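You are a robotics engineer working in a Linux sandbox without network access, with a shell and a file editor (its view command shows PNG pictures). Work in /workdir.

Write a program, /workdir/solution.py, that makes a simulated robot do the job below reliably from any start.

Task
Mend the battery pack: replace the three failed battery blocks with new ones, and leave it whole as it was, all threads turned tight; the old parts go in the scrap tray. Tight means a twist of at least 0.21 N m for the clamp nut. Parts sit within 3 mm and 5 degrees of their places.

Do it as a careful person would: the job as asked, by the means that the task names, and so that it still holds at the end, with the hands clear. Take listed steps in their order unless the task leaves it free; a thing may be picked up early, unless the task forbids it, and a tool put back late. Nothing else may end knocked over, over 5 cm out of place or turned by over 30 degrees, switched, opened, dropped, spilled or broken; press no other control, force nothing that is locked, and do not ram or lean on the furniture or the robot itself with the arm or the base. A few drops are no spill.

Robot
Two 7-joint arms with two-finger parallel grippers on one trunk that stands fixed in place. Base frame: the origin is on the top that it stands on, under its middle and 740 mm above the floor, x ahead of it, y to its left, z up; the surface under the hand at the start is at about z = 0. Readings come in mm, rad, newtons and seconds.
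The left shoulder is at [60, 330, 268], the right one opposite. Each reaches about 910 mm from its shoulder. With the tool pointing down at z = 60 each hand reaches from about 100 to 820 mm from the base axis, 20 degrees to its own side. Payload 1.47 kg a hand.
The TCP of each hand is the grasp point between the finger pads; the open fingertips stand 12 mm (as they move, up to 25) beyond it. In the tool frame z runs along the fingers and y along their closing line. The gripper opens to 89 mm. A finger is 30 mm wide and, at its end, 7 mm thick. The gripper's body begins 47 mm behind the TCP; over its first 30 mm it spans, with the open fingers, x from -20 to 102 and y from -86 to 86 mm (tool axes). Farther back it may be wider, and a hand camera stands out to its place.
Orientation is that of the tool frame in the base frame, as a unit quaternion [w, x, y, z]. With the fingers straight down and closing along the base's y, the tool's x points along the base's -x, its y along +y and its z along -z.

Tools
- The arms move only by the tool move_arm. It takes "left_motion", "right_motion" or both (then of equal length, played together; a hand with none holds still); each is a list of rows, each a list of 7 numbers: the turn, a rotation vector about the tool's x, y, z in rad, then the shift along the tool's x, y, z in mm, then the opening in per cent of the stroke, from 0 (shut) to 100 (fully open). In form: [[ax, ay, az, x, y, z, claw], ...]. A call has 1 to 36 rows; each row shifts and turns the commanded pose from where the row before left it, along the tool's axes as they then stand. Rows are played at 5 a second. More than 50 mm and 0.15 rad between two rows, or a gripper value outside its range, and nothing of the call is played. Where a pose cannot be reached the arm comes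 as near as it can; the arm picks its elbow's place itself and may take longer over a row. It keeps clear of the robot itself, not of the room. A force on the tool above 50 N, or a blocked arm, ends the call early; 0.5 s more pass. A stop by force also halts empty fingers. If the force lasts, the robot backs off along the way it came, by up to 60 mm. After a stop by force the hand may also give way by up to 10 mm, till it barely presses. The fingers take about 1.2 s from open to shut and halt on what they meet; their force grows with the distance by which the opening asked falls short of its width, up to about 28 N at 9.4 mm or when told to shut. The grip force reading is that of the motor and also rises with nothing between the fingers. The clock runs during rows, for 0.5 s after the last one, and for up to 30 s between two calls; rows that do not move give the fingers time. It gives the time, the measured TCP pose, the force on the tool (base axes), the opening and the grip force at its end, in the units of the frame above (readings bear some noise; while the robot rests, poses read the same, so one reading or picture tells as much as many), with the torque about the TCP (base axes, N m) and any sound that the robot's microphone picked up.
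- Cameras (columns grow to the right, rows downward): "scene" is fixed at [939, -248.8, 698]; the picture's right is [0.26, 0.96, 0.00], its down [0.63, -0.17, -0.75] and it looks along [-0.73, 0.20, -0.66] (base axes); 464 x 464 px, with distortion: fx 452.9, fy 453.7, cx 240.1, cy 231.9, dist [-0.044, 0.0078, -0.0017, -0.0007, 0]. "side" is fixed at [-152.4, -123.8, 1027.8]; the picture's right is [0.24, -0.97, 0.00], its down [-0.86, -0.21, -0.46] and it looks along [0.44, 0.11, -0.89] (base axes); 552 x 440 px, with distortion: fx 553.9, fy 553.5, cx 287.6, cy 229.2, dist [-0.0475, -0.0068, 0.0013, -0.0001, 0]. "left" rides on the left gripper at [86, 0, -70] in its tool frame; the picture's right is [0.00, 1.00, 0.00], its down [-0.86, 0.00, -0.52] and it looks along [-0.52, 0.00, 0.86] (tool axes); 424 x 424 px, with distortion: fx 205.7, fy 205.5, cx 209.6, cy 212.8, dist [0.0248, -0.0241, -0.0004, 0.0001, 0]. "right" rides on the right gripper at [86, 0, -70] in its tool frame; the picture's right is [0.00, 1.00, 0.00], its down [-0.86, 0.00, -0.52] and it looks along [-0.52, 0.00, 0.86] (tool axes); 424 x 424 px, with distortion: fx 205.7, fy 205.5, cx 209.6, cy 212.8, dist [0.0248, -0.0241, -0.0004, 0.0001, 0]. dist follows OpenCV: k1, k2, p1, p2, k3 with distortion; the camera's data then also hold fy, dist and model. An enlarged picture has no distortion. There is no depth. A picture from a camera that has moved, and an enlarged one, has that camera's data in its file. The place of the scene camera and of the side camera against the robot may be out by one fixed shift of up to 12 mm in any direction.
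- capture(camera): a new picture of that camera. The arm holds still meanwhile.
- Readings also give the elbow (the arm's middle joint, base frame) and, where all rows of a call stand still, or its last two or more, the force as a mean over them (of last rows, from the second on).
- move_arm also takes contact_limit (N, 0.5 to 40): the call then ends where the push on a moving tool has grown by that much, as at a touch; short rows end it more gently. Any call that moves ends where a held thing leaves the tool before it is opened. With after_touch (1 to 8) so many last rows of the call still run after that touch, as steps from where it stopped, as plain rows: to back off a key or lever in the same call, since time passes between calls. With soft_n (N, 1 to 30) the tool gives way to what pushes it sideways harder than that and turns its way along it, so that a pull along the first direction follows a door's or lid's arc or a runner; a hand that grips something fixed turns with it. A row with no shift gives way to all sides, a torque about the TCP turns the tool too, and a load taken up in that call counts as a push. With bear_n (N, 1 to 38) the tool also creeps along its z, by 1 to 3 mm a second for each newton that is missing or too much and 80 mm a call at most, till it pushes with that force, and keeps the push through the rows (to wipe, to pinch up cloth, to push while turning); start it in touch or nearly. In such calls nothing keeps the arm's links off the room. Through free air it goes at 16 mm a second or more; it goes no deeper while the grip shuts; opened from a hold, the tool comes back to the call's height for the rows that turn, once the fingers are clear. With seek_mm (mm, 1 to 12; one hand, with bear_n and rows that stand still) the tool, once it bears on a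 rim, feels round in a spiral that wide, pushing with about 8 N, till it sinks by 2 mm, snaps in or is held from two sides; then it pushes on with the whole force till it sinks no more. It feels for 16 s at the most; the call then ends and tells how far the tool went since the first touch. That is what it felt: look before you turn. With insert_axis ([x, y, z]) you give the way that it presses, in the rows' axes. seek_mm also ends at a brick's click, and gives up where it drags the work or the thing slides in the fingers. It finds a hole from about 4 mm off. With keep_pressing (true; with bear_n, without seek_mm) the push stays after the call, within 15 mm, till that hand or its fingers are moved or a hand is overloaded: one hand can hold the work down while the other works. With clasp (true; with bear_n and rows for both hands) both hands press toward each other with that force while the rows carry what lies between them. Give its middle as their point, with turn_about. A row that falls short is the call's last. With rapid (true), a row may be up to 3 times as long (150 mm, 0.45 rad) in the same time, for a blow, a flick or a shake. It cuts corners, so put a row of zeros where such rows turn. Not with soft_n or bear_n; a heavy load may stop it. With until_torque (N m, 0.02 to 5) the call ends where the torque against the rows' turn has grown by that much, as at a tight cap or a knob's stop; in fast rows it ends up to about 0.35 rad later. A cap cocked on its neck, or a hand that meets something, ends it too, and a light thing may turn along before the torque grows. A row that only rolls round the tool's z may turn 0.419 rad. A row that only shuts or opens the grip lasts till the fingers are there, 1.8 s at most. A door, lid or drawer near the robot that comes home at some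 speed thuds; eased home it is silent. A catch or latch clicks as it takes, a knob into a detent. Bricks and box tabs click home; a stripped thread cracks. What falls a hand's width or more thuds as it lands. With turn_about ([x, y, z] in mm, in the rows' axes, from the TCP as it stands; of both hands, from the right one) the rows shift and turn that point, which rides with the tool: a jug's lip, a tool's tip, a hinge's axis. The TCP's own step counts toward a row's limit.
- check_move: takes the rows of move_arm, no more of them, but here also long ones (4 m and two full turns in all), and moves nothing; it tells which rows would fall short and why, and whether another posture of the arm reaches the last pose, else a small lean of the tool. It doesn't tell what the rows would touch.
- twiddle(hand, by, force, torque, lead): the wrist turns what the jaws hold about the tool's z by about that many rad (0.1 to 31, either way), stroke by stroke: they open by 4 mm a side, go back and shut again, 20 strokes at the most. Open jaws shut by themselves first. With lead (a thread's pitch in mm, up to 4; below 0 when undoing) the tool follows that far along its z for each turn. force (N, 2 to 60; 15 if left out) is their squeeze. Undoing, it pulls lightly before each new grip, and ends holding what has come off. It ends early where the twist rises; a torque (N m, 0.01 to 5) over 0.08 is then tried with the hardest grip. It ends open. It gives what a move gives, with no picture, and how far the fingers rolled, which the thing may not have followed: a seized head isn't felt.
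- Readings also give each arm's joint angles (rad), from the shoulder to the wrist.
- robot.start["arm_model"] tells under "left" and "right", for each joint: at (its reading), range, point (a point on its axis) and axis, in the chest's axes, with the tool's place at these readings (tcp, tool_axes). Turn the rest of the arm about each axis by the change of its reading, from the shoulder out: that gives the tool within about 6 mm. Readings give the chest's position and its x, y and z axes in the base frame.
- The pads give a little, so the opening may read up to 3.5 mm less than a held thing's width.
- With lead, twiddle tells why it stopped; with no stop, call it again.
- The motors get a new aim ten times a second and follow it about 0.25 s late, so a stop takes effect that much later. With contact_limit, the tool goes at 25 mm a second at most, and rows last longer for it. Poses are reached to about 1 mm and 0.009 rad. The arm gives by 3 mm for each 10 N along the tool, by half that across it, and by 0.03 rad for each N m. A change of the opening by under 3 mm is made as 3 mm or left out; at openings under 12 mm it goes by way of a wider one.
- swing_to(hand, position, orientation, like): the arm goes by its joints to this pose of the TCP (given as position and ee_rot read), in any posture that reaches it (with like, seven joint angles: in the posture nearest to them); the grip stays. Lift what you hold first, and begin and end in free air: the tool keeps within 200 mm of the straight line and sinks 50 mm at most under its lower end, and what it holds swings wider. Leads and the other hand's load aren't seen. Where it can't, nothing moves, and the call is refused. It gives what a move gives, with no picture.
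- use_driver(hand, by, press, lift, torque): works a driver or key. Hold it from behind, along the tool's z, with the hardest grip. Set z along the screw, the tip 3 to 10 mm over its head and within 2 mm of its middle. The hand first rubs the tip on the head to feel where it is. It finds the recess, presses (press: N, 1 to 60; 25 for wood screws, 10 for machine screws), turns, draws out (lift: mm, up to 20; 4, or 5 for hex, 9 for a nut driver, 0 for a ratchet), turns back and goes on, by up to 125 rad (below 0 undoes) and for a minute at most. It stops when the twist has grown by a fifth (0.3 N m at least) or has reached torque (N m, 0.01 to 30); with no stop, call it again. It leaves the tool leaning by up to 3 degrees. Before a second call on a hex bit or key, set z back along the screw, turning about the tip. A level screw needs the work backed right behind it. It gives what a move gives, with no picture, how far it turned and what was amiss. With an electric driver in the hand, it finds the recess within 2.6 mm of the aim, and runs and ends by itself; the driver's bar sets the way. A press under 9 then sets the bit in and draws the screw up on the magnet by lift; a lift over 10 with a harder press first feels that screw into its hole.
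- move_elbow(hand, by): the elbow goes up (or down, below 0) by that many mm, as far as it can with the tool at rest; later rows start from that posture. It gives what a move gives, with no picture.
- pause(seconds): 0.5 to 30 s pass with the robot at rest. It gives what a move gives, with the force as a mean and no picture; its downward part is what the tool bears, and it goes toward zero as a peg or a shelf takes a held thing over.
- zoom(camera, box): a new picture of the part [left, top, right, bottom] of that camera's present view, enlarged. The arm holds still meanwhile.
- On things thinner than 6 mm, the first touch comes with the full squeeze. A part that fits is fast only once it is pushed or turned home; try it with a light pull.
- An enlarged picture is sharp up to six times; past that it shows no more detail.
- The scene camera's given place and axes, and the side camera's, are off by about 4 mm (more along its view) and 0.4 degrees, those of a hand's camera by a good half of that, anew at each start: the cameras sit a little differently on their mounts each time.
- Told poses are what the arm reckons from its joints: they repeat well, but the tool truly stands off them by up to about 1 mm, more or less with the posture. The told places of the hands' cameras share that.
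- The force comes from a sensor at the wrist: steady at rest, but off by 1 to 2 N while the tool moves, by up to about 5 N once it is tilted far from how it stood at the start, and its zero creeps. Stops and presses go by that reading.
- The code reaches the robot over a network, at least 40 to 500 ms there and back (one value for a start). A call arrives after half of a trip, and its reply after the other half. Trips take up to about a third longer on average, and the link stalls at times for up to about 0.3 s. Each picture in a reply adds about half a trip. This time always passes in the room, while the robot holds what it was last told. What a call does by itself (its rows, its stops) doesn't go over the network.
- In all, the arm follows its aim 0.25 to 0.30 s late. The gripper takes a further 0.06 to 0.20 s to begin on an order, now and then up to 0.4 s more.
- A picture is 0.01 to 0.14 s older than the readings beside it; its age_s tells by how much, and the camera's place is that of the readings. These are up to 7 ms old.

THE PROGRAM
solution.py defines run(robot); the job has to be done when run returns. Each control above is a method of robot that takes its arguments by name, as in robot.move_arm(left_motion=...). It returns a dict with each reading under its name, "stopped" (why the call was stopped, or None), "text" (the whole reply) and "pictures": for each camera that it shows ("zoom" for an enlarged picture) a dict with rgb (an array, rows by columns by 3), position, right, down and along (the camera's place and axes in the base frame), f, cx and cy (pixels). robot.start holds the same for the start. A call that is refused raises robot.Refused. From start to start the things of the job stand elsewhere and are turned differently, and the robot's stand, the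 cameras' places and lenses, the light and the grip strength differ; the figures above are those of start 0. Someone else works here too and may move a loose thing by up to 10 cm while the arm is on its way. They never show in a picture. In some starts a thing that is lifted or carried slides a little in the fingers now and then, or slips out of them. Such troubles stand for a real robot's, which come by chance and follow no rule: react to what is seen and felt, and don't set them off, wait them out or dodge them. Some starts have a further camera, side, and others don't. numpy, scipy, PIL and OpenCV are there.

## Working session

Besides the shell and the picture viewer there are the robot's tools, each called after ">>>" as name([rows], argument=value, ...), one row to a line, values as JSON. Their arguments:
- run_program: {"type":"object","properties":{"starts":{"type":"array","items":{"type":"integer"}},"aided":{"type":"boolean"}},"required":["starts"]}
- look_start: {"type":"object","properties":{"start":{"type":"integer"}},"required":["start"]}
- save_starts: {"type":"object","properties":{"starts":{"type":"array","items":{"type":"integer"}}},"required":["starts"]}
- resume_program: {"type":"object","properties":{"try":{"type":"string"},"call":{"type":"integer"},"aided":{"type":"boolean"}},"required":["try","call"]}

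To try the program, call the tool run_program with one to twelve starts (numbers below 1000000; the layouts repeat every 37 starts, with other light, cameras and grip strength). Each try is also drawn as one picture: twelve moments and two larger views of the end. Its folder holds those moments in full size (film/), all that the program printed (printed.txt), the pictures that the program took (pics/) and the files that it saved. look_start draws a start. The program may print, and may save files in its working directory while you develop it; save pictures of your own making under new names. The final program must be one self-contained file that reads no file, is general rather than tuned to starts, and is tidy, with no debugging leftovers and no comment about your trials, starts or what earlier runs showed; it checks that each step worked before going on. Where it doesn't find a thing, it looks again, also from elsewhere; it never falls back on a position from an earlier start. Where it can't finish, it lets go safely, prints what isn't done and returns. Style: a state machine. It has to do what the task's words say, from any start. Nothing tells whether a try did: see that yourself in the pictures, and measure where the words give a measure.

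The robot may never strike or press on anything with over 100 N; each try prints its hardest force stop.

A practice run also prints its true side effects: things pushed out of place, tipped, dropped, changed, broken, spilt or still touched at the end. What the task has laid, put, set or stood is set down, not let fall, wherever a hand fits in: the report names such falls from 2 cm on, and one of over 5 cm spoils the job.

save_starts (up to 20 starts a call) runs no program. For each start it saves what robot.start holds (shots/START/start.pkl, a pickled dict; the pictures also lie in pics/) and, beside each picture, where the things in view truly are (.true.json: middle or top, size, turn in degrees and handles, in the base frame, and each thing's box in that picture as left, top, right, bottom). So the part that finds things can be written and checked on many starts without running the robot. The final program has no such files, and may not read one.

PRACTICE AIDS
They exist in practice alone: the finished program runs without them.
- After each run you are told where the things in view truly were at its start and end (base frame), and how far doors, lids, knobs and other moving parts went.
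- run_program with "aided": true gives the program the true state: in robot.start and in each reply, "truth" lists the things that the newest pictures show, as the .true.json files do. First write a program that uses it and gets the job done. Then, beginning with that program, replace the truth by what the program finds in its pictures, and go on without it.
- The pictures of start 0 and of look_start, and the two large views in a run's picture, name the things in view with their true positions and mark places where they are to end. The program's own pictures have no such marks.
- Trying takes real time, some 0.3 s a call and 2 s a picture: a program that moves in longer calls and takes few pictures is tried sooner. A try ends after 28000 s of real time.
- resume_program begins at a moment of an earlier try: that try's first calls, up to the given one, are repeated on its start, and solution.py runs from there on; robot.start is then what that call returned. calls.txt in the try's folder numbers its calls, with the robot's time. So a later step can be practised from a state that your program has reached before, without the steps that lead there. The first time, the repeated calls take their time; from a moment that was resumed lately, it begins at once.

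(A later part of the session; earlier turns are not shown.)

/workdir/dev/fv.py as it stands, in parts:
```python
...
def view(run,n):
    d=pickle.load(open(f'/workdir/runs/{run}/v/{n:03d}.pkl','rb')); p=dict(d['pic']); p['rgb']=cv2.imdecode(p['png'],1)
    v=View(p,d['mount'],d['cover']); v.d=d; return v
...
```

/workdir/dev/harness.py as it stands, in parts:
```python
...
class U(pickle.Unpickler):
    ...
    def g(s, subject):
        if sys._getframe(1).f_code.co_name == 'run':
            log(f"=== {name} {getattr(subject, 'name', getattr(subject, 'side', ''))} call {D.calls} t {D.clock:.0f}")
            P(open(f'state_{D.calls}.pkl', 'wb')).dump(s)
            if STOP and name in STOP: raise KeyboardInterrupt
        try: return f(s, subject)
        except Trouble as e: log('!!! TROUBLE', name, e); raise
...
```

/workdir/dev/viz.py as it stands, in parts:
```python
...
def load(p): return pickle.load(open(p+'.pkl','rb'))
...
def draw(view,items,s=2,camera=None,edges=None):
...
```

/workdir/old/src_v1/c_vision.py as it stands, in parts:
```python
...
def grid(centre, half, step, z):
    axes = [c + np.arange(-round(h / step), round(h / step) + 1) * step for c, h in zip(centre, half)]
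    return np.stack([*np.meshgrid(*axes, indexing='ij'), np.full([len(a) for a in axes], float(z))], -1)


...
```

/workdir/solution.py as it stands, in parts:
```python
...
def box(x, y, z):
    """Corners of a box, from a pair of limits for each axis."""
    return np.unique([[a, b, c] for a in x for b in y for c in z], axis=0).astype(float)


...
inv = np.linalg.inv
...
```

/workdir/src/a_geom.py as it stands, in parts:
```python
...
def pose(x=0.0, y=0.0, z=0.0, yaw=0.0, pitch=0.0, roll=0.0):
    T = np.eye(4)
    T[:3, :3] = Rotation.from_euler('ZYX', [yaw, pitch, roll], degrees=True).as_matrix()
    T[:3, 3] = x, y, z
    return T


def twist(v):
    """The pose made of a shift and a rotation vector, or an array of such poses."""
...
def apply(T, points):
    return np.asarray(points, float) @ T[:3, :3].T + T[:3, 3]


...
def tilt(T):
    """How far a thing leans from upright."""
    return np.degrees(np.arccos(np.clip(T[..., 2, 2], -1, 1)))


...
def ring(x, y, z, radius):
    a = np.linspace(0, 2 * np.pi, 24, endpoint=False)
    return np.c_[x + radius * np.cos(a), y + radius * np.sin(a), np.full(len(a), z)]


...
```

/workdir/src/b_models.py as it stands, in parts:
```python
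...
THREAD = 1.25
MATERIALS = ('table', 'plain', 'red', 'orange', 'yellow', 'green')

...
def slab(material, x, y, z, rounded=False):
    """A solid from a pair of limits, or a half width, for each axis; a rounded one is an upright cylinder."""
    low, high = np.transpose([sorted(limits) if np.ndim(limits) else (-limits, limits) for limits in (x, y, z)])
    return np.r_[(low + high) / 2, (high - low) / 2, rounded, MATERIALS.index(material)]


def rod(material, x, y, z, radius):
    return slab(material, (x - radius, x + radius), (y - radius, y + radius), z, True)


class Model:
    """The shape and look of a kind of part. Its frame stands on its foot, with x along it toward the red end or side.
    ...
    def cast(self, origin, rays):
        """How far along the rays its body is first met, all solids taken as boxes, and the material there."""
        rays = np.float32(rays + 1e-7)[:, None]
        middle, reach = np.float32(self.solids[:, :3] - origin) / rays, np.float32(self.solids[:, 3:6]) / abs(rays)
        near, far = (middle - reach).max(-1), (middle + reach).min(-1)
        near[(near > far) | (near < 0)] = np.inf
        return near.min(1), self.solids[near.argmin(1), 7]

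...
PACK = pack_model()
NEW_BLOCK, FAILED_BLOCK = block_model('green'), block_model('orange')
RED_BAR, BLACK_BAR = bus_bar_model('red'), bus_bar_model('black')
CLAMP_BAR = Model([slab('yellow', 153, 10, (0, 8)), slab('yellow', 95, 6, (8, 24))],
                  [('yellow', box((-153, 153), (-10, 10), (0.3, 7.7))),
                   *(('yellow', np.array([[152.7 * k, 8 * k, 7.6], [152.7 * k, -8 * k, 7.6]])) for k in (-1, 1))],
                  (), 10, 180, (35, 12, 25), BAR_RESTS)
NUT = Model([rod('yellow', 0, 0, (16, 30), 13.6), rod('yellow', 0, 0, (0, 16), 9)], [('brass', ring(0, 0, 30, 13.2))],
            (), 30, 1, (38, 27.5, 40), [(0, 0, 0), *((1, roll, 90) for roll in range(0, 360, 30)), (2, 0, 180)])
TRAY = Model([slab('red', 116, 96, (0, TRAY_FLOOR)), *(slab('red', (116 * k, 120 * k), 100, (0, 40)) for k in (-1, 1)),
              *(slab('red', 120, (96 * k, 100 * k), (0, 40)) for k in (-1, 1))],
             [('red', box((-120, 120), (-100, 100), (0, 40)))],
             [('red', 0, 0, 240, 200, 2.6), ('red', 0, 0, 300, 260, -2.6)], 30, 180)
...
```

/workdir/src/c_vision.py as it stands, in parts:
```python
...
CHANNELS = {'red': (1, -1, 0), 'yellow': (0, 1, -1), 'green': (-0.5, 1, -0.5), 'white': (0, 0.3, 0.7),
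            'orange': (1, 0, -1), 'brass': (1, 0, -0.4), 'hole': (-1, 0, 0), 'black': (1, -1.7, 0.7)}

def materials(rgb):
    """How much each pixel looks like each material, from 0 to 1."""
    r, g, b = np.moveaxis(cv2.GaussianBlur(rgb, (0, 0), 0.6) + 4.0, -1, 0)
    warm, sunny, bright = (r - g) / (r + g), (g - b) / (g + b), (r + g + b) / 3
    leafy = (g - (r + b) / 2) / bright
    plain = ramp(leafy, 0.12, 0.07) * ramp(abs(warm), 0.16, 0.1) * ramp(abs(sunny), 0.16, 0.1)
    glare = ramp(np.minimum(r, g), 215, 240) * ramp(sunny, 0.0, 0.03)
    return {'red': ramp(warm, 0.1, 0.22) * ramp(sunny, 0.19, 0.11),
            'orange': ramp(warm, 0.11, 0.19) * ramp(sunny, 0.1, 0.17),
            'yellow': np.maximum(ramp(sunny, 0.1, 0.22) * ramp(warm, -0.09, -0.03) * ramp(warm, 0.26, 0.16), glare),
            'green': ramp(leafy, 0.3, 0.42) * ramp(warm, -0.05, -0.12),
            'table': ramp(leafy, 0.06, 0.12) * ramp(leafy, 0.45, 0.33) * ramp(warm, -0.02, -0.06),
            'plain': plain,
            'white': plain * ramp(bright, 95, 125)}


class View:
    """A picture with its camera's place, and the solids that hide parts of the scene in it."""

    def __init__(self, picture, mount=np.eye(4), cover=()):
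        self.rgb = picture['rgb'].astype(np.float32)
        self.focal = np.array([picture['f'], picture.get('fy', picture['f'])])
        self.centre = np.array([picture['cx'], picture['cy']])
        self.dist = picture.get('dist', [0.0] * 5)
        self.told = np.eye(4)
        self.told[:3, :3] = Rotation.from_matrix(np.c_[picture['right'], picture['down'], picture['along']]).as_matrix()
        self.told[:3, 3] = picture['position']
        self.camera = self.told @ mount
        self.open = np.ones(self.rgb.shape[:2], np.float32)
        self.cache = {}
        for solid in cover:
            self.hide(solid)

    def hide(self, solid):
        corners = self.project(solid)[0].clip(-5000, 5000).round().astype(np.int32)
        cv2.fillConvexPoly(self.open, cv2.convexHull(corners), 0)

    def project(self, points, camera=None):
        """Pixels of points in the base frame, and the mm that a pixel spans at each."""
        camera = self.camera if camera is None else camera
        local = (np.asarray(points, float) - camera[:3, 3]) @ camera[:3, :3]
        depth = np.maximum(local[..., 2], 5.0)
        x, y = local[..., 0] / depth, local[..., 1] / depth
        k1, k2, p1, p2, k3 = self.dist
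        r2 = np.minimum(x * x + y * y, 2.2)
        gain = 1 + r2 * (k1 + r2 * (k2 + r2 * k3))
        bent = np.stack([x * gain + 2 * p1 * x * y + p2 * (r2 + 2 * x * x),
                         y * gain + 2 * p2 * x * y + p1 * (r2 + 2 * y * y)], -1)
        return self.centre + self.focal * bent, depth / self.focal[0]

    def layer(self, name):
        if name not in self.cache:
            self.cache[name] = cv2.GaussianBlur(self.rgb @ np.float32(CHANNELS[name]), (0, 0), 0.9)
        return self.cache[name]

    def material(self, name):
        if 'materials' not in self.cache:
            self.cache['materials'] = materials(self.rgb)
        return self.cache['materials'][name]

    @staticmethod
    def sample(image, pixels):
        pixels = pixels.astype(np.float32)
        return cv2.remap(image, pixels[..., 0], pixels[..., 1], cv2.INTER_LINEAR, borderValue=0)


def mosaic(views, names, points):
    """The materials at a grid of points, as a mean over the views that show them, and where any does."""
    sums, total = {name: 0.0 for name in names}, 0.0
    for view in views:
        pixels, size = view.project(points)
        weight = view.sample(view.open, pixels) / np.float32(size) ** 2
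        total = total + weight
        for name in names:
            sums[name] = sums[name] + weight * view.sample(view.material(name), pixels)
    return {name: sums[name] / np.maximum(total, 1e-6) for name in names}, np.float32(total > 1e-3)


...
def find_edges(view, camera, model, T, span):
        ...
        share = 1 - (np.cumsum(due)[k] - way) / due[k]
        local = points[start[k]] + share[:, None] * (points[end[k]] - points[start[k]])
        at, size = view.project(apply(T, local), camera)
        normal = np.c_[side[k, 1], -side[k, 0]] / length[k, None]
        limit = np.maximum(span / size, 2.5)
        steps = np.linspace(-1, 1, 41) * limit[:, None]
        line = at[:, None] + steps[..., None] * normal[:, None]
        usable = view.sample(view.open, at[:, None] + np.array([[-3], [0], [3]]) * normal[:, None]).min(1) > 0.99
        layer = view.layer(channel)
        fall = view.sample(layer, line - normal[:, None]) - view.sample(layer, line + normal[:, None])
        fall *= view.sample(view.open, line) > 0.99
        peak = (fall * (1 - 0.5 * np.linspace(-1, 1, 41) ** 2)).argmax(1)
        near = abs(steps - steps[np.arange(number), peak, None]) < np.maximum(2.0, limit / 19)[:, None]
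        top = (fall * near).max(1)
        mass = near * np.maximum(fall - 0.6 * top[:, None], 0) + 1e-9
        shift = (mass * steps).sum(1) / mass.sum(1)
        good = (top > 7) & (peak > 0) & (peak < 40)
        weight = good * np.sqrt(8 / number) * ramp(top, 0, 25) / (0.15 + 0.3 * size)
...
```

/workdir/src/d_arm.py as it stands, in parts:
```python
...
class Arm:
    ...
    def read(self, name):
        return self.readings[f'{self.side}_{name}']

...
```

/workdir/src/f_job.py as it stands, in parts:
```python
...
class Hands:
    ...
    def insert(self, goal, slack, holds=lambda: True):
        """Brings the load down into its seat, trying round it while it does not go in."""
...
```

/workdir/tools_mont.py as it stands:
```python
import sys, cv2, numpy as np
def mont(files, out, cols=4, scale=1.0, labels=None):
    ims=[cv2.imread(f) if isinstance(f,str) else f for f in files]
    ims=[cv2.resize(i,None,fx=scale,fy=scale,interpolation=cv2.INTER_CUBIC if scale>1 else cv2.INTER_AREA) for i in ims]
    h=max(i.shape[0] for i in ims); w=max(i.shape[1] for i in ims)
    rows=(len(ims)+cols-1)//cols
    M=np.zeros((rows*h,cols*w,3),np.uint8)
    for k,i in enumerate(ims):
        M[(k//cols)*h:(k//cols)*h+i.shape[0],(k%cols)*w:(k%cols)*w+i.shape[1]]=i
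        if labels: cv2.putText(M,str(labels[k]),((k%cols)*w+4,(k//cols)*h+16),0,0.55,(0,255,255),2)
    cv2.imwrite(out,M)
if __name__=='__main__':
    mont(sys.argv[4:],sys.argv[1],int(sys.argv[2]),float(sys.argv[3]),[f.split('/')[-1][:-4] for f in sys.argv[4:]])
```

```bash
cd /workdir && sed -n 318,430p src/f_job.py; cat dev/viz.py dev/t4.py dev/x2.py
```

```text
        self.finish(refused)

    # -- looking

    def survey(self, _):
        """Looks over the table with both hands, from more and more sides, until every part is found."""
        views = []
        for x, y, winding in self.VIEWPOINTS:
            for self.arm in self.arms:
                self.arm.opening = Arm.STROKE
                self.travel(self.arm.upright(x, self.arm.sign * y, 380, winding))
                views.append(self.arm.look())
            if self.pack.place == 'unknown':
                if not self.find(views, [self.pack], (350, 0), (220, 330)):
                    continue
                for part in (self.pack, self.clamp, *self.bus_bars, *self.nuts):
                    part.place, part.pose = 'pack', self.pack.pose @ (np.eye(4) if part.home is None else part.home)
                self.bench.chart(views, self.pack)
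            for model in (TRAY, NEW_BLOCK, FAILED_BLOCK, CLAMP_BAR, RED_BAR, BLACK_BAR, NUT):
                missing = [part for part in self.parts if part.model is model and part.place == 'unknown']
                if missing:
                    self.find(views, missing, (340, 0), (320, 630))
            if all(part.place != 'unknown' for part in self.parts):
                return
        raise Trouble('not everything is to be seen')

    def make_room(self, _):
        """Chooses an arm and a spot on the table for each part that has to come off, the long ones first."""
        for part in (self.clamp, *self.bus_bars, *self.nuts):
            arms = [self.nearest(part.pose)] if part.model is NUT else self.arms
            grip = pose(z=part.model.grasp.height) @ DOWN
            choices = [(*best, arm) for arm in arms for best in islice(self.bench.free_spots(arm, part, grip), 1)]
            if not choices:
                raise Trouble(f'there is no room for the {part.name}')
            _, part.spot, part.arm = min(choices, key=lambda choice: choice[0])

    def calibrate(self, arm):
        """Finds the pack and the camera's mount together, from the bus bars' signs seen with the wrist all round."""
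        self.use(arm)
        arm.opening, arm.mount, views = Arm.STROKE, np.eye(4), []
        for along, height, winding in ((0, 290, 45), (-60, 210, 45), (0, 200, 130), (60, 210, 220), (0, 200, 310)):
            self.travel(arm.upright(*apply(self.pack.pose, (0, arm.sign * along, height)), winding))
            views.append(arm.look(apply(self.pack.pose, patch(0, 0, 84, 120, 220 if views else 360))))
        T = detect(views[:1], PACK, self.pack.pose[:2, 3], (24, 24), 3)[0][1]
        T, rough, _ = fit(views[:1], PACK, T, (5, 5, 0.01, 0.01, 0.01, 2), (6, 3, 1.5), (3, 3, 6, 0.3, 0.3, 0.3))
        for view in views:
            view.camera = view.told @ rough
        T, fine, quality = fit(views, PACK, T, (5, 5, 0.01, 0.15, 0.15, 2), (8, 5, 3, 1.5, 1), (3, 3, 3, 0.3, 0.3, 0.3))
        if quality < 0.6:
            raise Trouble(f'the pack is not seen well by the {arm.side} camera')
        arm.mount, arm.pack = rough @ fine, levelled(T, 0)
        self.pack.pose = arm.pack
        for part in (self.clamp, *self.bus_bars, *self.nuts):
            part.pose = arm.pack @ part.home

    def read_blocks(self, _):
        """Tells the failed blocks by their orange labels."""
        arm, views = self.arm, []
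        arm.opening = Arm.STROKE
        labels = np.array([grid((0, y), (20, 6), 2, BLOCK_TOP).reshape(-1, 3) for y in SLOTS])
        for winding in (40, 130, 220):
            self.travel(arm.upright(*arm.pack[:2, 3], 230, winding))
            views.append(arm.look())
            maps, _ = mosaic(views, ('orange', 'green'), apply(arm.pack, labels))
            lead = (maps['orange'] - maps['green']).mean(1)
            if (lead > 0).sum() == len(self.spares) and abs(lead).min() > 0.25:
                for y in np.array(SLOTS)[lead > 0]:
                    block = Part('failed block', FAILED_BLOCK, pose(0, y, FLOOR))
                    block.place, block.pose = 'pack', arm.pack @ block.home
                    self.failed.append(block)
                self.parts += self.failed
                return
        raise Trouble('the failed blocks cannot be told')

    # -- taking apart

    def undo_nut(self, nut):
        arm = nut.arm
        nut.fast, nut.pose = False, levelled(arm.pack @ nut.home, nut.pose[2, 3])
        self.reach_for(nut, [arm])
        nut.seat = levelled(nut.pose, NUT_START)
        for _ in range(16):
            self.stroke(nut, -1)
            if nut.pose[2, 3] > NUT_START - THREAD and not self.on_thread():
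                break
        else:
            raise Trouble('the clamp nut does not come off')
        arm.load, arm.held, nut.place = nut, inv(pose(z=NUT.grasp.height) @ DOWN), 'hand'
        self.rise()
        self.put_aside()

    def lift_bar(self, bar):
        arm = bar.arm
        bar.pose = arm.pack @ bar.home
        self.reach_for(bar, [arm])
        self.grip(bar)
        self.take_up(bar)
        bar.seat, bar.fast = levelled(arm.pose @ arm.held, bar.home[2, 3]), bar is self.clamp
        self.measure_load()
        bar.seat = levelled(arm.pose @ arm.held, bar.home[2, 3])
        arm.play(arm.line(raised(arm.aim, 16), 4))
        self.rise()
        self.put_aside()

    def scrap_block(self, block):
        arm = self.nearest(self.tray.pose)
        if block.place == 'pack':
            block.pose = arm.pack @ block.home
        self.pick(block, [arm])
        for _ in range(4):
            before = self.tray.pose
            spots = [before @ pose(x, 0, 4, yaw) for x in (-66, 66, 0) for yaw in (-90, 90)]
            spot = self.bring_over(spot for spot in spots
import sys,pickle,glob
sys.path.insert(0,'/workdir')
import numpy as np, cv2
np.set_printoptions(precision=2,suppress=True,linewidth=200)
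from tools_mont import mont
G={}
for f in sorted(glob.glob('/workdir/src/[a-c]_*.py')): exec(compile(open(f).read(),f,'exec'),globals())
def load(p): return pickle.load(open(p+'.pkl','rb'))
def toolof(pic,h):
    q=pic['last'][h+'_ee_rot']; T=np.eye(4); T[:3,:3]=Rotation.from_quat([*q[1:],q[0]]).as_matrix(); T[:3,3]=pic['last'][h+'_position']; return T
def mkview(pic,h,mount=np.eye(4)):
    T=toolof(pic,h); return View(pic,mount,[apply(T,s) for s in gripper_solids(pic['last'][h+'_width'])])
def draw(view,items,s=2,camera=None,edges=None):
    im=cv2.resize(view.rgb[:,:,::-1].astype(np.uint8),None,fx=s,fy=s,interpolation=cv2.INTER_CUBIC)
    m=cv2.resize(view.open,None,fx=s,fy=s,interpolation=cv2.INTER_NEAREST)<0.5
    im[m]=(im[m]*0.7+np.array([70,0,40])).astype(np.uint8)
    for model,T in items:
        for ch,p in model.marks:
            uv=(view.project(apply(T,p),camera)[0].clip(-3000,3000)+0.5)*s-0.5
            cv2.polylines(im,[cv2.convexHull((uv*16).astype(np.int32))],True,(255,255,0),1,cv2.LINE_AA,4)
    if edges is not None:
        for e in edges: cv2.circle(im,tuple((((e[3:5]+0.5)*s-0.5)*16).astype(int)),16,(255,0,255),-1,cv2.LINE_AA,4)
    return im
import sys; sys.path.insert(0,'/workdir/dev')
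from viz import *
import time
for f in sorted(glob.glob('/workdir/src/[d-z]_*.py')): exec(compile(open(f).read(),f,'exec'),globals())
class R: pass
ims=[]
for s in (0,2,3,5,7,8,10,12,13,16,18,19):
    r=R(); r.start=pickle.load(open(f'shots/{s}/start.pkl','rb')); j=Job(r); d=f'runs/008_start{s}/'
    views=[mkview(load(d+'ovL0'),'left'),mkview(load(d+'ovR0'),'right')]
    j.find(views,[j.pack],(350,0),(220,330))
    for part in (j.pack,j.clamp,*j.bus_bars,*j.nuts): part.place,part.pose='pack',j.pack.pose@(np.eye(4) if part.home is None else part.home)
    j.bench.chart(views,j.pack); j.find(views,[j.tray],(340,0),(320,630)); ok=j.find(views,j.spares,(340,0),(320,630))
    t=time.time(); j.make_room(None); print(s,ok,round(time.time()-t,1),[p.arm.side[0] for p in (j.clamp,*j.bus_bars,*j.nuts)])
    room=np.minimum(j.bench.bare,j.bench.gap(j.bench.floor)); im=cv2.cvtColor(np.uint8(np.clip(room*3+40*(room>0),0,200)),cv2.COLOR_GRAY2BGR); im=cv2.resize(im,None,fx=2,fy=2)
    for p in j.parts:
        for T,c in ((p.pose if p.place!='unknown' else None,(0,255,0)),(p.spot,(0,0,255))):
            if T is not None:
                q=(apply(T,corners(p.model))[:,[1,0]]+[650,0])/2.5; cv2.polylines(im,[cv2.convexHull(q.astype(np.int32))],True,c)
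    for k,f in enumerate(j.bench.front): cv2.circle(im,(2*k,int(f/2.5)),1,(255,128,0))
    ims.append(im)
mont(ims,'tmp/m.png',3,1,[0,2,3,5,7,8,10,12,13,16,18,19])
def true_list(job):
    job.arm.look()
    return D.truth
def show_truth(name, near):
    ts = [t for t in D.truth if t['name'] == name and 'centre' in t]
    t = min(ts, key=lambda t: np.linalg.norm(np.array(t['centre'][:2]) - near[:2])) if ts else None
    log('   TRUTH', t); return t
def orbit(job, centre, name, half=150, h=270, ws=(40, 130, 220, 310)):
    arm = job.arm; arm.opening = Arm.STROKE
    for w in (ws if arm.winding(arm.aim) < 180 else ws[::-1]):
        job.travel(arm.upright(centre[0], centre[1], h, w))
        v = arm.look(box((centre[0]-half, centre[0]+half), (centre[1]-half, centre[1]+half), (0, 80)))
    log('   ORBIT', name, 'last view', v.n); return show_truth(name, centre)
def drop(job, part, arms, goal, k, name):
    job.pick(part, arms); arm = job.arm
    path = job.bench.route(arm, job.bench.hover(arm, goal @ inv(arm.held)))
    k = int(k * len(path)) if k < 1 else k
    path = path[:k + 4]; rows = arm.rows(path)
    for r in rows[k:]: r[6] = 100 * (part.model.grasp.width + 16) / 88.8
    arm.readings = D.robot.move_arm(**{arm.side + '_motion': rows[:36]}); arm.aim = arm.pose; arm.opening = arm.width
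    at = (path[min(k, len(path) - 1)] @ arm.held)[:3, 3]; arm.load = None; part.place = 'unknown'
    log('   DROP', name, at)
    job.rise(); return orbit(job, at, name, 190 if 'bar' in name else 120)
def flick(job, T, side_w, run, rise, z0):
    """T: level frame at the near face's foot, y pointing the way of the push"""
    arm = job.arm; arm.opening = 80
    for flip in (0, 180):
        tool = T @ pose(0, 40 - 5, z0 + fingertip(80), flip) @ DOWN
        if 25 < arm.winding(tool) < 330: break
    job.approach(tool); job.descend(tool, 2)
    d = T[:3, 1]
    p1 = pose(*(d * 5)) @ tool; p2 = pose(*(d * run + (0, 0, rise))) @ p1
    arm.play([p1] + arm.line(p2, 3, p1)); job.rise()
def experiment(job):
    L, R = job.arms
    job.use(L)
    for bar, name in ((job.bus_bars[1], 'black bus bar'), (job.clamp, 'clamp bar')):
        L.opening = 80; job.approach(bar.pose @ pose(z=60) @ DOWN if 25 < L.winding(bar.pose @ DOWN) < 330 else bar.pose @ pose(z=60, yaw=180) @ DOWN)
        s = 1 if bar is job.clamp else 1
        P = bar.pose if (bar.pose[0, 1] > 0) else bar.pose @ pose(yaw=180)
        flick(job, P @ pose(y=-7), 0, 26, 6, 17)
        t = orbit(job, bar.pose[:3, 3], name, 150, 230, (60, 240))
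        if t['tilt'] > 45:
            c = np.array(t['centre']); P2 = pose(c[0], c[1], 0, heading(P) + wrap(t['yaw'] - heading(P), 180) + 180)
            flick(job, P2 @ pose(y=-12), 0, 25, 20, 7)
            t = orbit(job, bar.pose[:3, 3], name, 150, 230, (60,))
        bar.pose = pose(*t['centre'][:2], 0, t['yaw'])
    drop(job, job.nuts[1], [L], pose(365, 130, 86), 1, 'clamp nut')
    b = [b for b in job.spares if b.pose[1, 3] > 380][0]
    t = drop(job, b, [L], pose(365, 95, 6), 2, 'battery block')
    drop(job, job.bus_bars[1], [L], job.bus_bars[1].seat, 0.75, 'black bus bar')
    drop(job, job.failed[0], [R], job.tray.pose, 1, 'failed battery block')
    drop(job, job.nuts[0], [R], pose(365, -150, 86), 1, 'clamp nut')
```

View /workdir/start0/pics/000_scene.png

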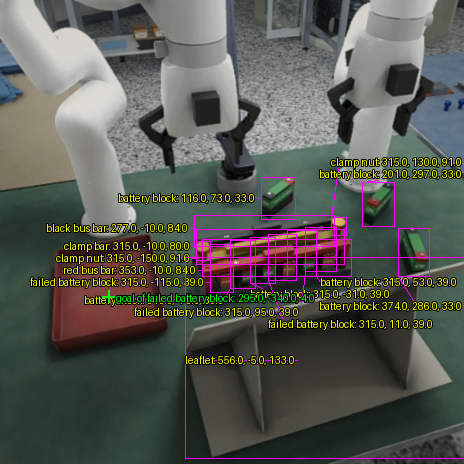

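```bash
cd /workdir && grep -n -B2 -A3 "slipped" runs/015_start0/log.txt | cut -c1-420 | head -20; grep -n "TRUTH\|DROP\|ORBIT" runs/017_start3/log.txt | cut -c1-260; python - <<'E'
import json,glob
for s in (0,3,5):
    t=json.load(open(glob.glob(f'shots/{s}/pics/*scene.true.json')[0]))
    t=t if isinstance(t,list) else list(t.values())[0]
    for x in t:
        if 'leaf' in x['name'] or 'cradle' in x['name']: print(s,x)
import sys; sys.path.insert(0,'dev')
from fv import *
for n in (8,11,16,27): v=view('017_start3',n); print(v.rgb.shape,v.focal,v.dist)
E
```

```text
198-172 check every row is in reach
199-173 340.4 r travel/fly n35  p[294.9, -218.4, 128.2] y170.9 j31 F[-0.3  0.1  0.7] T0.0 w0.0 stopped in row 13 (right hand): the held thing left the tool; the commanded pose is now the measured one
200:!!! TROUBLE lift_bar the black bus bar slipped out of the fingers
201-=== recover black bus bar call 173 t 340
202-174 341.7 r recover/set_fingers n1  p[294.8, -218.5, 128.1] y171.1 j31 F[-0.1 -0.1  0.4] T0.01 w4.0
203-=== survey  call 174 t 342
10:   ORBIT black bus bar last view 2
11:   TRUTH {'name': 'black bus bar', 'centre': [231.0, 180.0, 12.0], 'size': [298.0, 16.0, 24.0], 'yaw': -150.0, 'tilt': 0, 'foot_top_z': [0.0, 24.0]}
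20:   ORBIT clamp bar last view 4
21:   TRUTH {'name': 'clamp bar', 'centre': [238.0, -32.0, 12.0], 'size': [306.0, 20.0, 24.0], 'yaw': -92.0, 'tilt': 0, 'foot_top_z': [0.0, 24.0]}
34:   DROP clamp nut [485.27 265.23 102.  ]
39:   ORBIT clamp nut last view 11
40:   TRUTH {'name': 'clamp nut', 'centre': [504.0, 404.0, 15.0], 'size': [28.0, 28.0, 30.0], 'yaw': -117.0, 'tilt': 180, 'foot_top_z': [0.0, 30.0]}
56:   DROP battery block [438.32 335.37 100.  ]
61:   ORBIT battery block last view 19
62:   TRUTH {'name': 'battery block', 'centre': [506.0, 294.0, 13.0], 'size': [25.0, 96.0, 66.0], 'yaw': -166.0, 'tilt': 90, 'foot_top_z': [0.0, 25.0]}
88:   DROP black bus bar [305.6   33.37 100.  ]
93:   ORBIT black bus bar last view 30
94:   TRUTH {'name': 'black bus bar', 'centre': [281.0, 43.0, 48.0], 'size': [298.0, 16.0, 24.0], 'yaw': 34.0, 'tilt': 157, 'foot_top_z': [-11.0, 108.0]}Traceback (most recent call last):
  File "<stdin>", line 5, in <module>
TypeError: 'float' object is not iterable
```

```bash
cd /workdir && python - <<'E'
import json,glob
for s in (0,3,5):
    t=json.load(open(glob.glob(f'shots/{s}/pics/*scene.true.json')[0]))
    if s==0: print({k:type(v) for k,v in t.items()})
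    t=[v for v in t.values() if isinstance(v,list)][0]
    for x in t:
        if 'leaf' in x['name'] or 'cradle' in x['name']: print(s,x)
import sys; sys.path.insert(0,'dev')
from fv import *
for n in (8,11,16,27): v=view('017_start3',n); print(v.rgb.shape,v.focal,v.dist)
print([ (t['name'],t.get('centre'),t.get('yaw'),t.get('tilt')) for t in view('017_start3',29).d['truth']])
E
python dev/fv.py 4 0.9 017_start3:8,9,10,11,16,17,18,19,27,28,29,30 2>&1 | tail -3; ls runs/008_start0 runs/016_start3/v | head -80 | tr '\n' ' '
```

```text
{'time_s': <class 'float'>, 'things': <class 'list'>}
0 {'name': 'leaflet', 'centre': [556.0, -5.0, 133.0], 'size': [420.0, 193.0, 265.0], 'yaw': -88.0, 'tilt': 0, 'foot_top_z': [0.0, 265.0], 'box': [185, 257, 483, 458]}
5 {'name': 'leaflet', 'centre': [587.0, -61.0, 133.0], 'size': [420.0, 193.0, 265.0], 'yaw': -92.0, 'tilt': 0, 'foot_top_z': [0.0, 265.0], 'box': [68, 9, 249, 264]}
(424, 424, 3) [277. 277.] [0.0, 0.0, 0.0, 0.0, 0.0]
(424, 424, 3) [277. 277.] [0.0, 0.0, 0.0, 0.0, 0.0]
(424, 424, 3) [274.2 274.2] [0.0, 0.0, 0.0, 0.0, 0.0]
(424, 424, 3) [205.7 205.5] [ 0.02 -0.02 -0.    0.    0.  ]
[('battery block', [489.0, 30.0, 33.0], -147.0, 0), ('battery block', [373.0, 52.0, 39.0], -86.0, 0), ('battery block', [506.0, 294.0, 13.0], -166.0, 90), ('battery block', [379.0, -32.0, 39.0], -87.0, 0), ('battery block', [380.0, -74.0, 39.0], -87.0, 0), ('battery block', [183.0, 342.0, 33.0], -129.0, 0), ('clamp bar', [238.0, -32.0, 12.0], -92.0, 0), ('red bus bar', [150.0, -61.0, 12.0], -90.0, 0), ('black bus bar', [281.0, 43.0, 48.0], 34.0, 157), ('clamp nut', [504.0, 404.0, 15.0], -117.0, 180), ('clamp nut', [559.0, -298.0, 15.0], 56.0, 0), ('failed battery block', [370.0, 94.0, 39.0], -86.0, 0), ('failed battery block', [376.0, 10.0, 39.0],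 -87.0, 0), ('failed battery block', [383.0, -115.0, 39.0], -87.0, 0), ('scrap tray', None, -90.0, None), ('battery cradle', [377.0, -11.0, 43.0], -87.0, 0)]
runs/008_start0: calleft0.pkl calleft0.png calleft1.pkl calleft1.png calleft2.pkl calleft2.png calleft3.pkl calleft3.png calleft4.pkl calleft4.png calls.txt calright0.pkl calright0.png calright1.pkl calright1.png calright2.pkl calright2.png calright3.pkl calright3.png calright4.pkl calright4.png film film.png log.txt ovL0.pkl ovL0.png ovL1.pkl ovL1.png ovR0.pkl ovR0.png ovR1.pkl ovR1.png pics printed.txt solution.py truth.pkl  runs/016_start3/v: 001.pkl 002.pkl 003.pkl 004.pkl 005.pkl 006.pkl 007.pkl 008.pkl 009.pkl 010.pkl 011.pkl 012.pkl 013.pkl 014.pkl 015.pkl 016.pkl 017.pkl 018.pkl 019.pkl 020.pkl 021.pkl 022.pkl 023.pkl 024.pkl 025.pkl 026.pkl 027.pkl 028.pkl 029.pkl 030.pkl 031.pkl 032.pkl 033.pkl 034.pkl 035.pkl 036.pkl 037.pkl 038.pkl 039.pkl 040.pkl 041.pkl 
```

View /workdir/tmp/m.png

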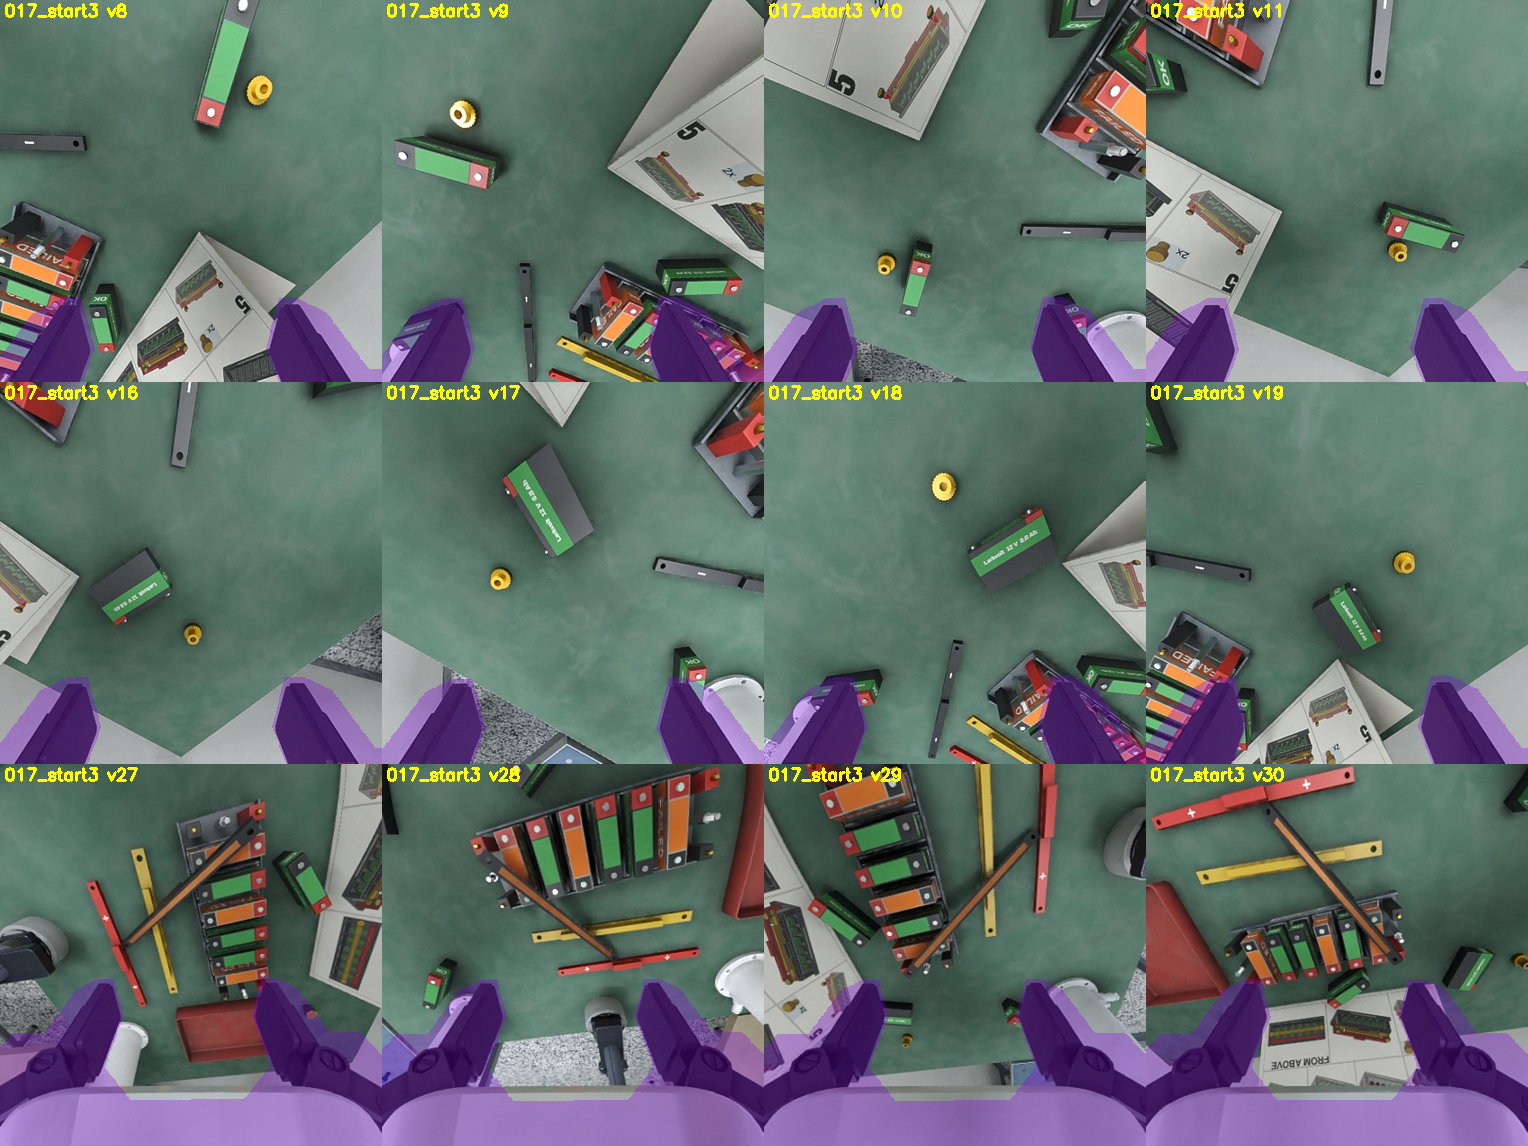

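```bash
cd /workdir && python - <<'E'
s=open('src/c_vision.py').read()
a=s.index('class View:'); b=s.index('def mosaic(')
new_view='''class View:
    """A picture, freed of distortion, with its camera's place and the solids that hide parts of the scene in it."""

    def __init__(self, picture, mount=np.eye(4), cover=()):
        f, cx, cy = picture['f'], picture['cx'], picture['cy']
        self.lens = np.array([[f, 0, cx], [0, picture.get('fy', f), cy], [0, 0, 1.0]])
        rgb, bends = np.float32(picture['rgb']), np.array(picture.get('dist', [0.0] * 5), float)
        self.rgb = cv2.undistort(rgb, self.lens, bends)
        self.open = np.float32(cv2.undistort(np.ones(rgb.shape[:2], np.float32), self.lens, bends) > 0.99)
        self.told = np.eye(4)
        self.told[:3, :3] = Rotation.from_matrix(np.c_[picture['right'], picture['down'], picture['along']]).as_matrix()
        self.told[:3, 3] = picture['position']
        self.camera = self.told @ mount
        self.depth = np.full(self.open.shape, FAR, np.float32)
        self.layers = {}
        for solid in cover:
            corners = self.project(solid)[0].clip(-5000, 5000).round().astype(np.int32)
            cv2.fillConvexPoly(self.open, cv2.convexHull(corners), 0)

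    def project(self, points, camera=None):
        """Pixels of points in the base frame, and the mm that a pixel spans at each."""
        local = apply(inv(self.camera if camera is None else camera), points)
        depth = np.maximum(local[..., 2], 5.0)
        return self.lens[:2, 2] + self.lens.diagonal()[:2] * local[..., :2] / depth[..., None], depth / self.lens[0, 0]

    def layer(self, name):
        if name not in self.layers:
            self.layers[name] = cv2.GaussianBlur(self.rgb @ np.float32(CHANNELS[name]), (0, 0), 0.9)
        return self.layers[name]

    @cached_property
    def looks(self):
        return materials(self.rgb)

    @staticmethod
    def sample(image, pixels):
        pixels = pixels.astype(np.float32)
        return cv2.remap(image, pixels[..., 0], pixels[..., 1], cv2.INTER_LINEAR, borderValue=0)

    def expect(self, things, table):
        """Takes in what is known to be there: things as (model, pose), and the table top's limits in x and y.

        That gives the depth of each pixel, and how well the known scene explains its colour.
        """
        (height, width), eye = self.open.shape, self.camera[:3, 3]
        rays = np.stack(np.broadcast_arrays(np.arange(0.5, width, 2), np.arange(0.5, height, 2)[:, None], 1), -1)
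        rays = rays @ (self.camera[:3, :3] @ inv(self.lens)).T
        depth = eye[2] / np.maximum(-rays[..., 2], eye[2] / FAR)
        hits = eye[:2] + depth[..., None] * rays[..., :2]
        shown = np.where(((hits > table[0]) & (hits < table[1])).all(-1), 0, MATERIALS.index('any'))
        for model, T in things:
            pixels = (self.project(apply(T, model.corners))[0] / 2).clip(0, width).astype(int)
            window = tuple(slice(low, high + 2) for low, high in zip(pixels.min(0), pixels.max(0)))[::-1]
            near, material = model.cast(apply(inv(T), eye), rays[window] @ T[:3, :3])
            shown[window] = np.where(near < depth[window], material, shown[window])
            depth[window] = np.minimum(near, depth[window])
        self.depth, shown = (cv2.resize(np.float32(image), (width, height), interpolation=cv2.INTER_NEAREST)
                             for image in (depth, shown))
        doubt = np.ones((2 * int(1 + 2 * self.lens[0, 0] / eye[2]) + 1,) * 2)
        self.known = np.max([cv2.dilate(np.uint8(shown == k), doubt) * self.looks[name]
                             for k, name in enumerate(MATERIALS)], 0)
        self.clear = self.depth * self.open * (shown != MATERIALS.index('any'))
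        self.clear[[0, -1]] = self.clear[:, [0, -1]] = 0
        self.gains = np.stack([self.looks[name] - self.known for name in MATERIALS])
        return self


'''
s=s[:a]+new_view+s[b:]
s=s.replace("view.material(name)","view.looks[name]")
s=s.replace("""            'plain': plain,
""","""            'plain': plain,
            'any': np.ones_like(plain),
""")
s=s.replace("\n\ndef materials(","\nFAR = 3000.0\n\n\ndef materials(",1).replace("\n\nFAR","\nFAR")
s=s.replace("""        layer = view.layer(channel)
""","""        usable &= view.sample(view.depth, at[None])[0] > size * view.lens[0, 0] - 6
        layer = view.layer(channel)
""")
s+='''


def weigh(views, skin, poses, gains=True):
    """For each pose: the sum, over the pixels that the skin would cover, of how much better it explains them than
    the known scene does (or without gains, of how well it does), and their number."""
    points = np.float32(np.c_[skin[:, :3], np.ones(len(skin))].T)
    planes = np.float32(np.c_[skin[:, 3:6], -(skin[:, :3] * skin[:, 3:6]).sum(1)].T)
    total, area, backward = 0.0, 0.0, inv(poses)
    for view in views:
        height, width = view.clear.shape
        u, v, depth = np.moveaxis(np.float32(view.lens @ inv(view.camera)[:3] @ poses) @ points, 1, 0)
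        depth = np.maximum(depth, 20)
        at = np.int32(v / depth + 0.5).clip(0, height - 1) * width + np.int32(u / depth + 0.5).clip(0, width - 1)
        weight = np.maximum(np.float32(backward @ view.camera[:, 3]) @ planes, 0) / (depth * depth * depth)
        weight *= depth < view.clear.take(at) + 3
        gain = view.gains.take(at + np.int32(skin[:, 6]) * height * width)
        total = total + (weight * (gain if gains else gain + view.known.take(at))).sum(1)
        area = area + weight.sum(1)
    return total, area + 1e-9


def refine(views, model, poses, stages, level=False):
    """Improves poses by random trials, and gives them best first. Level ones only slide and turn on the table.

    Each stage is (poses kept, points of skin, rounds, trials for each pose in a round, step in mm).
    """
    random, middle = np.random.default_rng(1), pose(*model.centre)
    levers = np.linalg.norm(model.half * (1 - np.eye(3)), axis=1)

    def score(trials):
        sunk = np.maximum(-(trials[:, 2] @ np.c_[skin[:, :3], np.ones(len(skin))].T).min(1) - 1, 0)
        gain, area = weigh(views, skin, trials)
        return gain - 0.03 * sunk * area

    for keep, count, rounds, brood, step in stages:
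        skin = model.skin[:count]
        scores = score(poses)
        best = np.argsort(-scores)[:keep]
        poses, scores, each = poses[best], scores[best], np.arange(len(best))
        for _ in range(rounds):
            shape = (len(poses), brood, 6)
            moves = step * random.normal(size=shape) * random.choice((0, 0, 0.4, 1), shape)
            moves[..., 3:] *= 80 / levers
            if level:
                moves[..., 2:5] = 0
                trials = (poses @ middle)[:, None] * (1, 1, 1, 0) + np.diag([0, 0, 0, 1.0])
                trials = twist(moves) @ trials @ inv(middle)
                trials[..., :3, 3] += (poses @ middle)[:, None, :3, 3]
            else:
                trials = poses[:, None] @ middle @ twist(moves) @ inv(middle)
            tried = score(trials.reshape(-1, 4, 4)).reshape(-1, brood)
            better = tried.max(1) > scores
            poses[better], scores[better] = trials[each, tried.argmax(1)][better], tried.max(1)[better]
    return poses[np.argsort(-scores)]


def locate(views, model, places, guesses=()):
    """The pose, in any attitude, in which a model best explains what the views show at some of the places."""
    random = np.random.default_rng(2)
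    votes, voters = np.zeros(len(places)), np.full(len(places), 0.7)
    for view in views:
        pixels, size = view.project(places)
        at = tuple(pixels.round().astype(int).clip(0, np.array(view.clear.shape[::-1]) - 1).T[::-1])
        seen = size * view.lens[0, 0] < view.clear[at]
        votes += seen * view.gains[np.unique(model.skin[:, 6]).astype(int)].max(0)[at]
        voters += seen
    likely = np.maximum(votes / voters, 0) ** 4 + 1e-9
    ends = places[random.choice(len(places), (2, 2500), p=likely / likely.sum())]
    along = ends[1] - ends[0] + random.normal(size=ends[0].shape)
    angles = np.c_[np.arctan2(along[:, 1], along[:, 0]), np.arctan2(-along[:, 2], np.hypot(along[:, 0], along[:, 1])),
                   random.integers(4, size=len(along)) * np.pi / 2]
    seeds = twist(np.c_[ends[0] + along / 2 * (np.linalg.norm(along, axis=1, keepdims=True) < 2 * model.half.max()),
                        Rotation.from_euler('ZYX', angles).as_rotvec(degrees=True)]) @ pose(*-model.centre)
    poses = refine(views, model, np.array([*seeds, *guesses]), ((80, 100, 5, 8, 12), (20, 200, 10, 8, 6)))
    flips = twist(np.c_[np.zeros((24, 3)), Rotation.create_group('O').as_rotvec(degrees=True)])
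    flips = pose(*model.centre) @ flips @ pose(*-model.centre)
    stages = (30, 300, 6, 8, 4), (8, 700, 10, 8, 2), (3, 2000, 16, 8, 1)
    return refine(views, model, (poses[[0, 1, 5], None] @ flips).reshape(-1, 4, 4), stages)[0]
'''
open('src/c_vision.py','w').write(s)
m=open('src/b_models.py').read()
m=m.replace("'yellow', 'green')","'yellow', 'green', 'any')")
m=m.replace("""        rays = np.float32(rays + 1e-7)[:, None]
""","""        rays = np.float32(rays + 1e-7)[..., None, :]
""").replace("return near.min(1), self.solids[near.argmin(1), 7]","return near.min(-1), self.solids[near.argmin(-1), 7]")
open('src/b_models.py','w').write(m)
E
cat > dev/loc.py <<'E'
import sys; sys.path.insert(0,'/workdir/dev')
from fv import *
import time
TM={'battery block':NEW_BLOCK,'failed battery block':FAILED_BLOCK,'red bus bar':RED_BAR,'black bus bar':BLACK_BAR,'clamp bar':CLAMP_BAR,'clamp nut':NUT}
COLUMN=Model([rod('any',0,0,(0,260),62)],(),(),0,1)
LEAF=Model([slab('any',4,215,(0,290))],(),(),0,1)
def scene(run,ns,skip=None,extra=()):
    ts=[]
    for n in ns:
        for t in view(run,n).d['truth'] or []:
            if not any(u['name']==t['name'] and u.get('centre')==t.get('centre') for u in ts): ts.append(t)
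    out=[]
    for t in ts:
        if t['name'] in TM and 'centre' in t and t.get('tilt',0)<5:
            m=TM[t['name']]; c=t['centre']; out.append((m,pose(c[0],c[1],c[2]-m.half[2],t['yaw']+(90 if 'block' in t['name'] else 0))))
        if t['name']=='battery cradle': out.append((PACK,pose(*t['centre'][:2],0,t['yaw']+90)))
        if t['name']=='scrap tray': out.append((TRAY,pose(*t['top'][:2],0,t['yaw']+90)))
        if t['name']=='leaflet': out.append((LEAF,pose(t['centre'][0]-96,t['centre'][1],0,t['yaw']+90,22)))
    return out+[(COLUMN,pose(*p)) for p in ((0,0),(60,330),(60,-330))]+list(extra),ts
def outline_img(v,things,s=2):
    im=draw(v,[],s)
    for m,T in things:
        for so in m.solids:
            if so[6]: cs=[apply(T,ring(so[0],so[1],so[2]+k*so[5],so[3])) for k in (-1,1)]
            else: cs=[apply(T,so[:3]+so[3:6]*box((-1,1),(-1,1),(k,k))) for k in (-1,1)]
            for c in cs+[np.vstack(cs)]:
                uv=(v.project(c)[0].clip(-3000,3000)+0.5)*s-0.5
                cv2.polylines(im,[cv2.convexHull((uv*16).astype(np.int32))],True,(255,255,0),1,cv2.LINE_AA,4)
    return im
def crop(v,m,T,size=300):
    px=v.project(apply(T,m.corners))[0]; c=(px.min(0)+px.max(0))/2; r=max((px.max(0)-px.min(0)).max()/2*1.15,22)
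    s=size/(2*r); im=outline_img(v,[(m,T)],s); o=((c+0.5)*s-size/2).astype(int)
    im=np.pad(im,((1000,1000),(1000,1000),(0,0))); o=o.clip(-999,im.shape[0]-1001-size)+1000
    return im[o[1]:o[1]+size,o[0]:o[0]+size]
if __name__=='__main__':
    ims=[]; TABLE=((-100,-590),(640,590))
    for run,ns,m,c in [('017_start3',range(8,12),NUT,(485,300)),('017_start3',range(16,20),NEW_BLOCK,(438,335)),('017_start3',range(27,31),BLACK_BAR,(305,33)),
                     ('015_start0',(32,33),BLACK_BAR,(294,-218)),('016_start3',range(47,55),NEW_BLOCK,(400,200))]:
        things,ts=scene(run,ns); t=time.time()
        vs=[view(run,n).expect(things,TABLE) for n in ns]; t1=time.time()
        pl=np.concatenate([grid(c,(200,200),6,z).reshape(-1,3) for z in range(6,125,10)])
        T=locate(vs,m,pl); g,a=weigh(vs,m.skin,T[None]); k,_=weigh(vs,m.skin,T[None],False)
        print(run,f'{t1-t:.1f}s {time.time()-t1:.1f}s',apply(T,m.centre),f'tilt {tilt(T):.0f} gain {g[0]/a[0]:.2f} match {k[0]/a[0]:.2f}',[(u['centre'],u['tilt']) for u in ts if u.get('tilt',0)>5])
        ims+=[crop(v,m,T) for v in (vs*2)[:4]]
    mont(ims,'/workdir/tmp/m.png',4,1)
E
python dev/loc.py
```

```text
017_start3 0.1s 0.2s [502.95 402.44  17.85] tilt 175 gain 0.88 match 0.90 [([504.0, 404.0, 15.0], 180)]Traceback (most recent call last):
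  File "/workdir/dev/loc.py", line 39, in <module>
    things,ts=scene(run,ns); t=time.time()
              ~~~~~^^^^^^^^
  File "/workdir/dev/loc.py", line 17, in scene
    if t['name']=='scrap tray': out.append((TRAY,pose(*t['top'][:2],0,t['yaw']+90)))
                                                       ~^^^^^^^
KeyError: 'top'
```

```bash
cd /workdir && python - <<'E'
import sys; sys.path.insert(0,'dev')
from fv import *
print([t for t in view('017_start3',29).d['truth'] if 'tray' in t['name']])
E
```

```text
[{'name': 'scrap tray', 'top': [345.0, -340.0, 4.0], 'size': [192.0, 232.0], 'yaw': -90.0}]
```

```bash
cd /workdir && sed -i "s/pose(\*t\['top'\]\[:2\],0,t\['yaw'\]+90)/pose(*t.get('top',t.get('centre'))[:2],0,t['yaw']+(90 if t['size'][0]<t['size'][1] else 0))/" dev/loc.py && python dev/loc.py
```

```text
017_start3 0.1s 0.1s [502.95 402.44  17.85] tilt 175 gain 0.88 match 0.90 [([504.0, 404.0, 15.0], 180)]
017_start3 0.1s 0.1s [586.11 198.75  31.56] tilt 101 gain 0.69 match 0.75 [([506.0, 294.0, 13.0], 90), ([504.0, 404.0, 15.0], 180)]
017_start3 0.2s 0.1s [488.74  20.88 117.13] tilt 5 gain 0.87 match 0.95 [([506.0, 294.0, 13.0], 90), ([281.0, 43.0, 48.0], 157), ([504.0, 404.0, 15.0], 180)]
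015_start0 0.0s 0.1s [403.79 -43.   113.09] tilt 82 gain 0.91 match 0.96 [([284.0, -198.0, 8.0], 90)]
016_start3 0.3s 0.2s [579.11  -1.69  27.82] tilt 99 gain 0.50 match 0.60 [([335.0, 409.0, 13.0], 90)]
```

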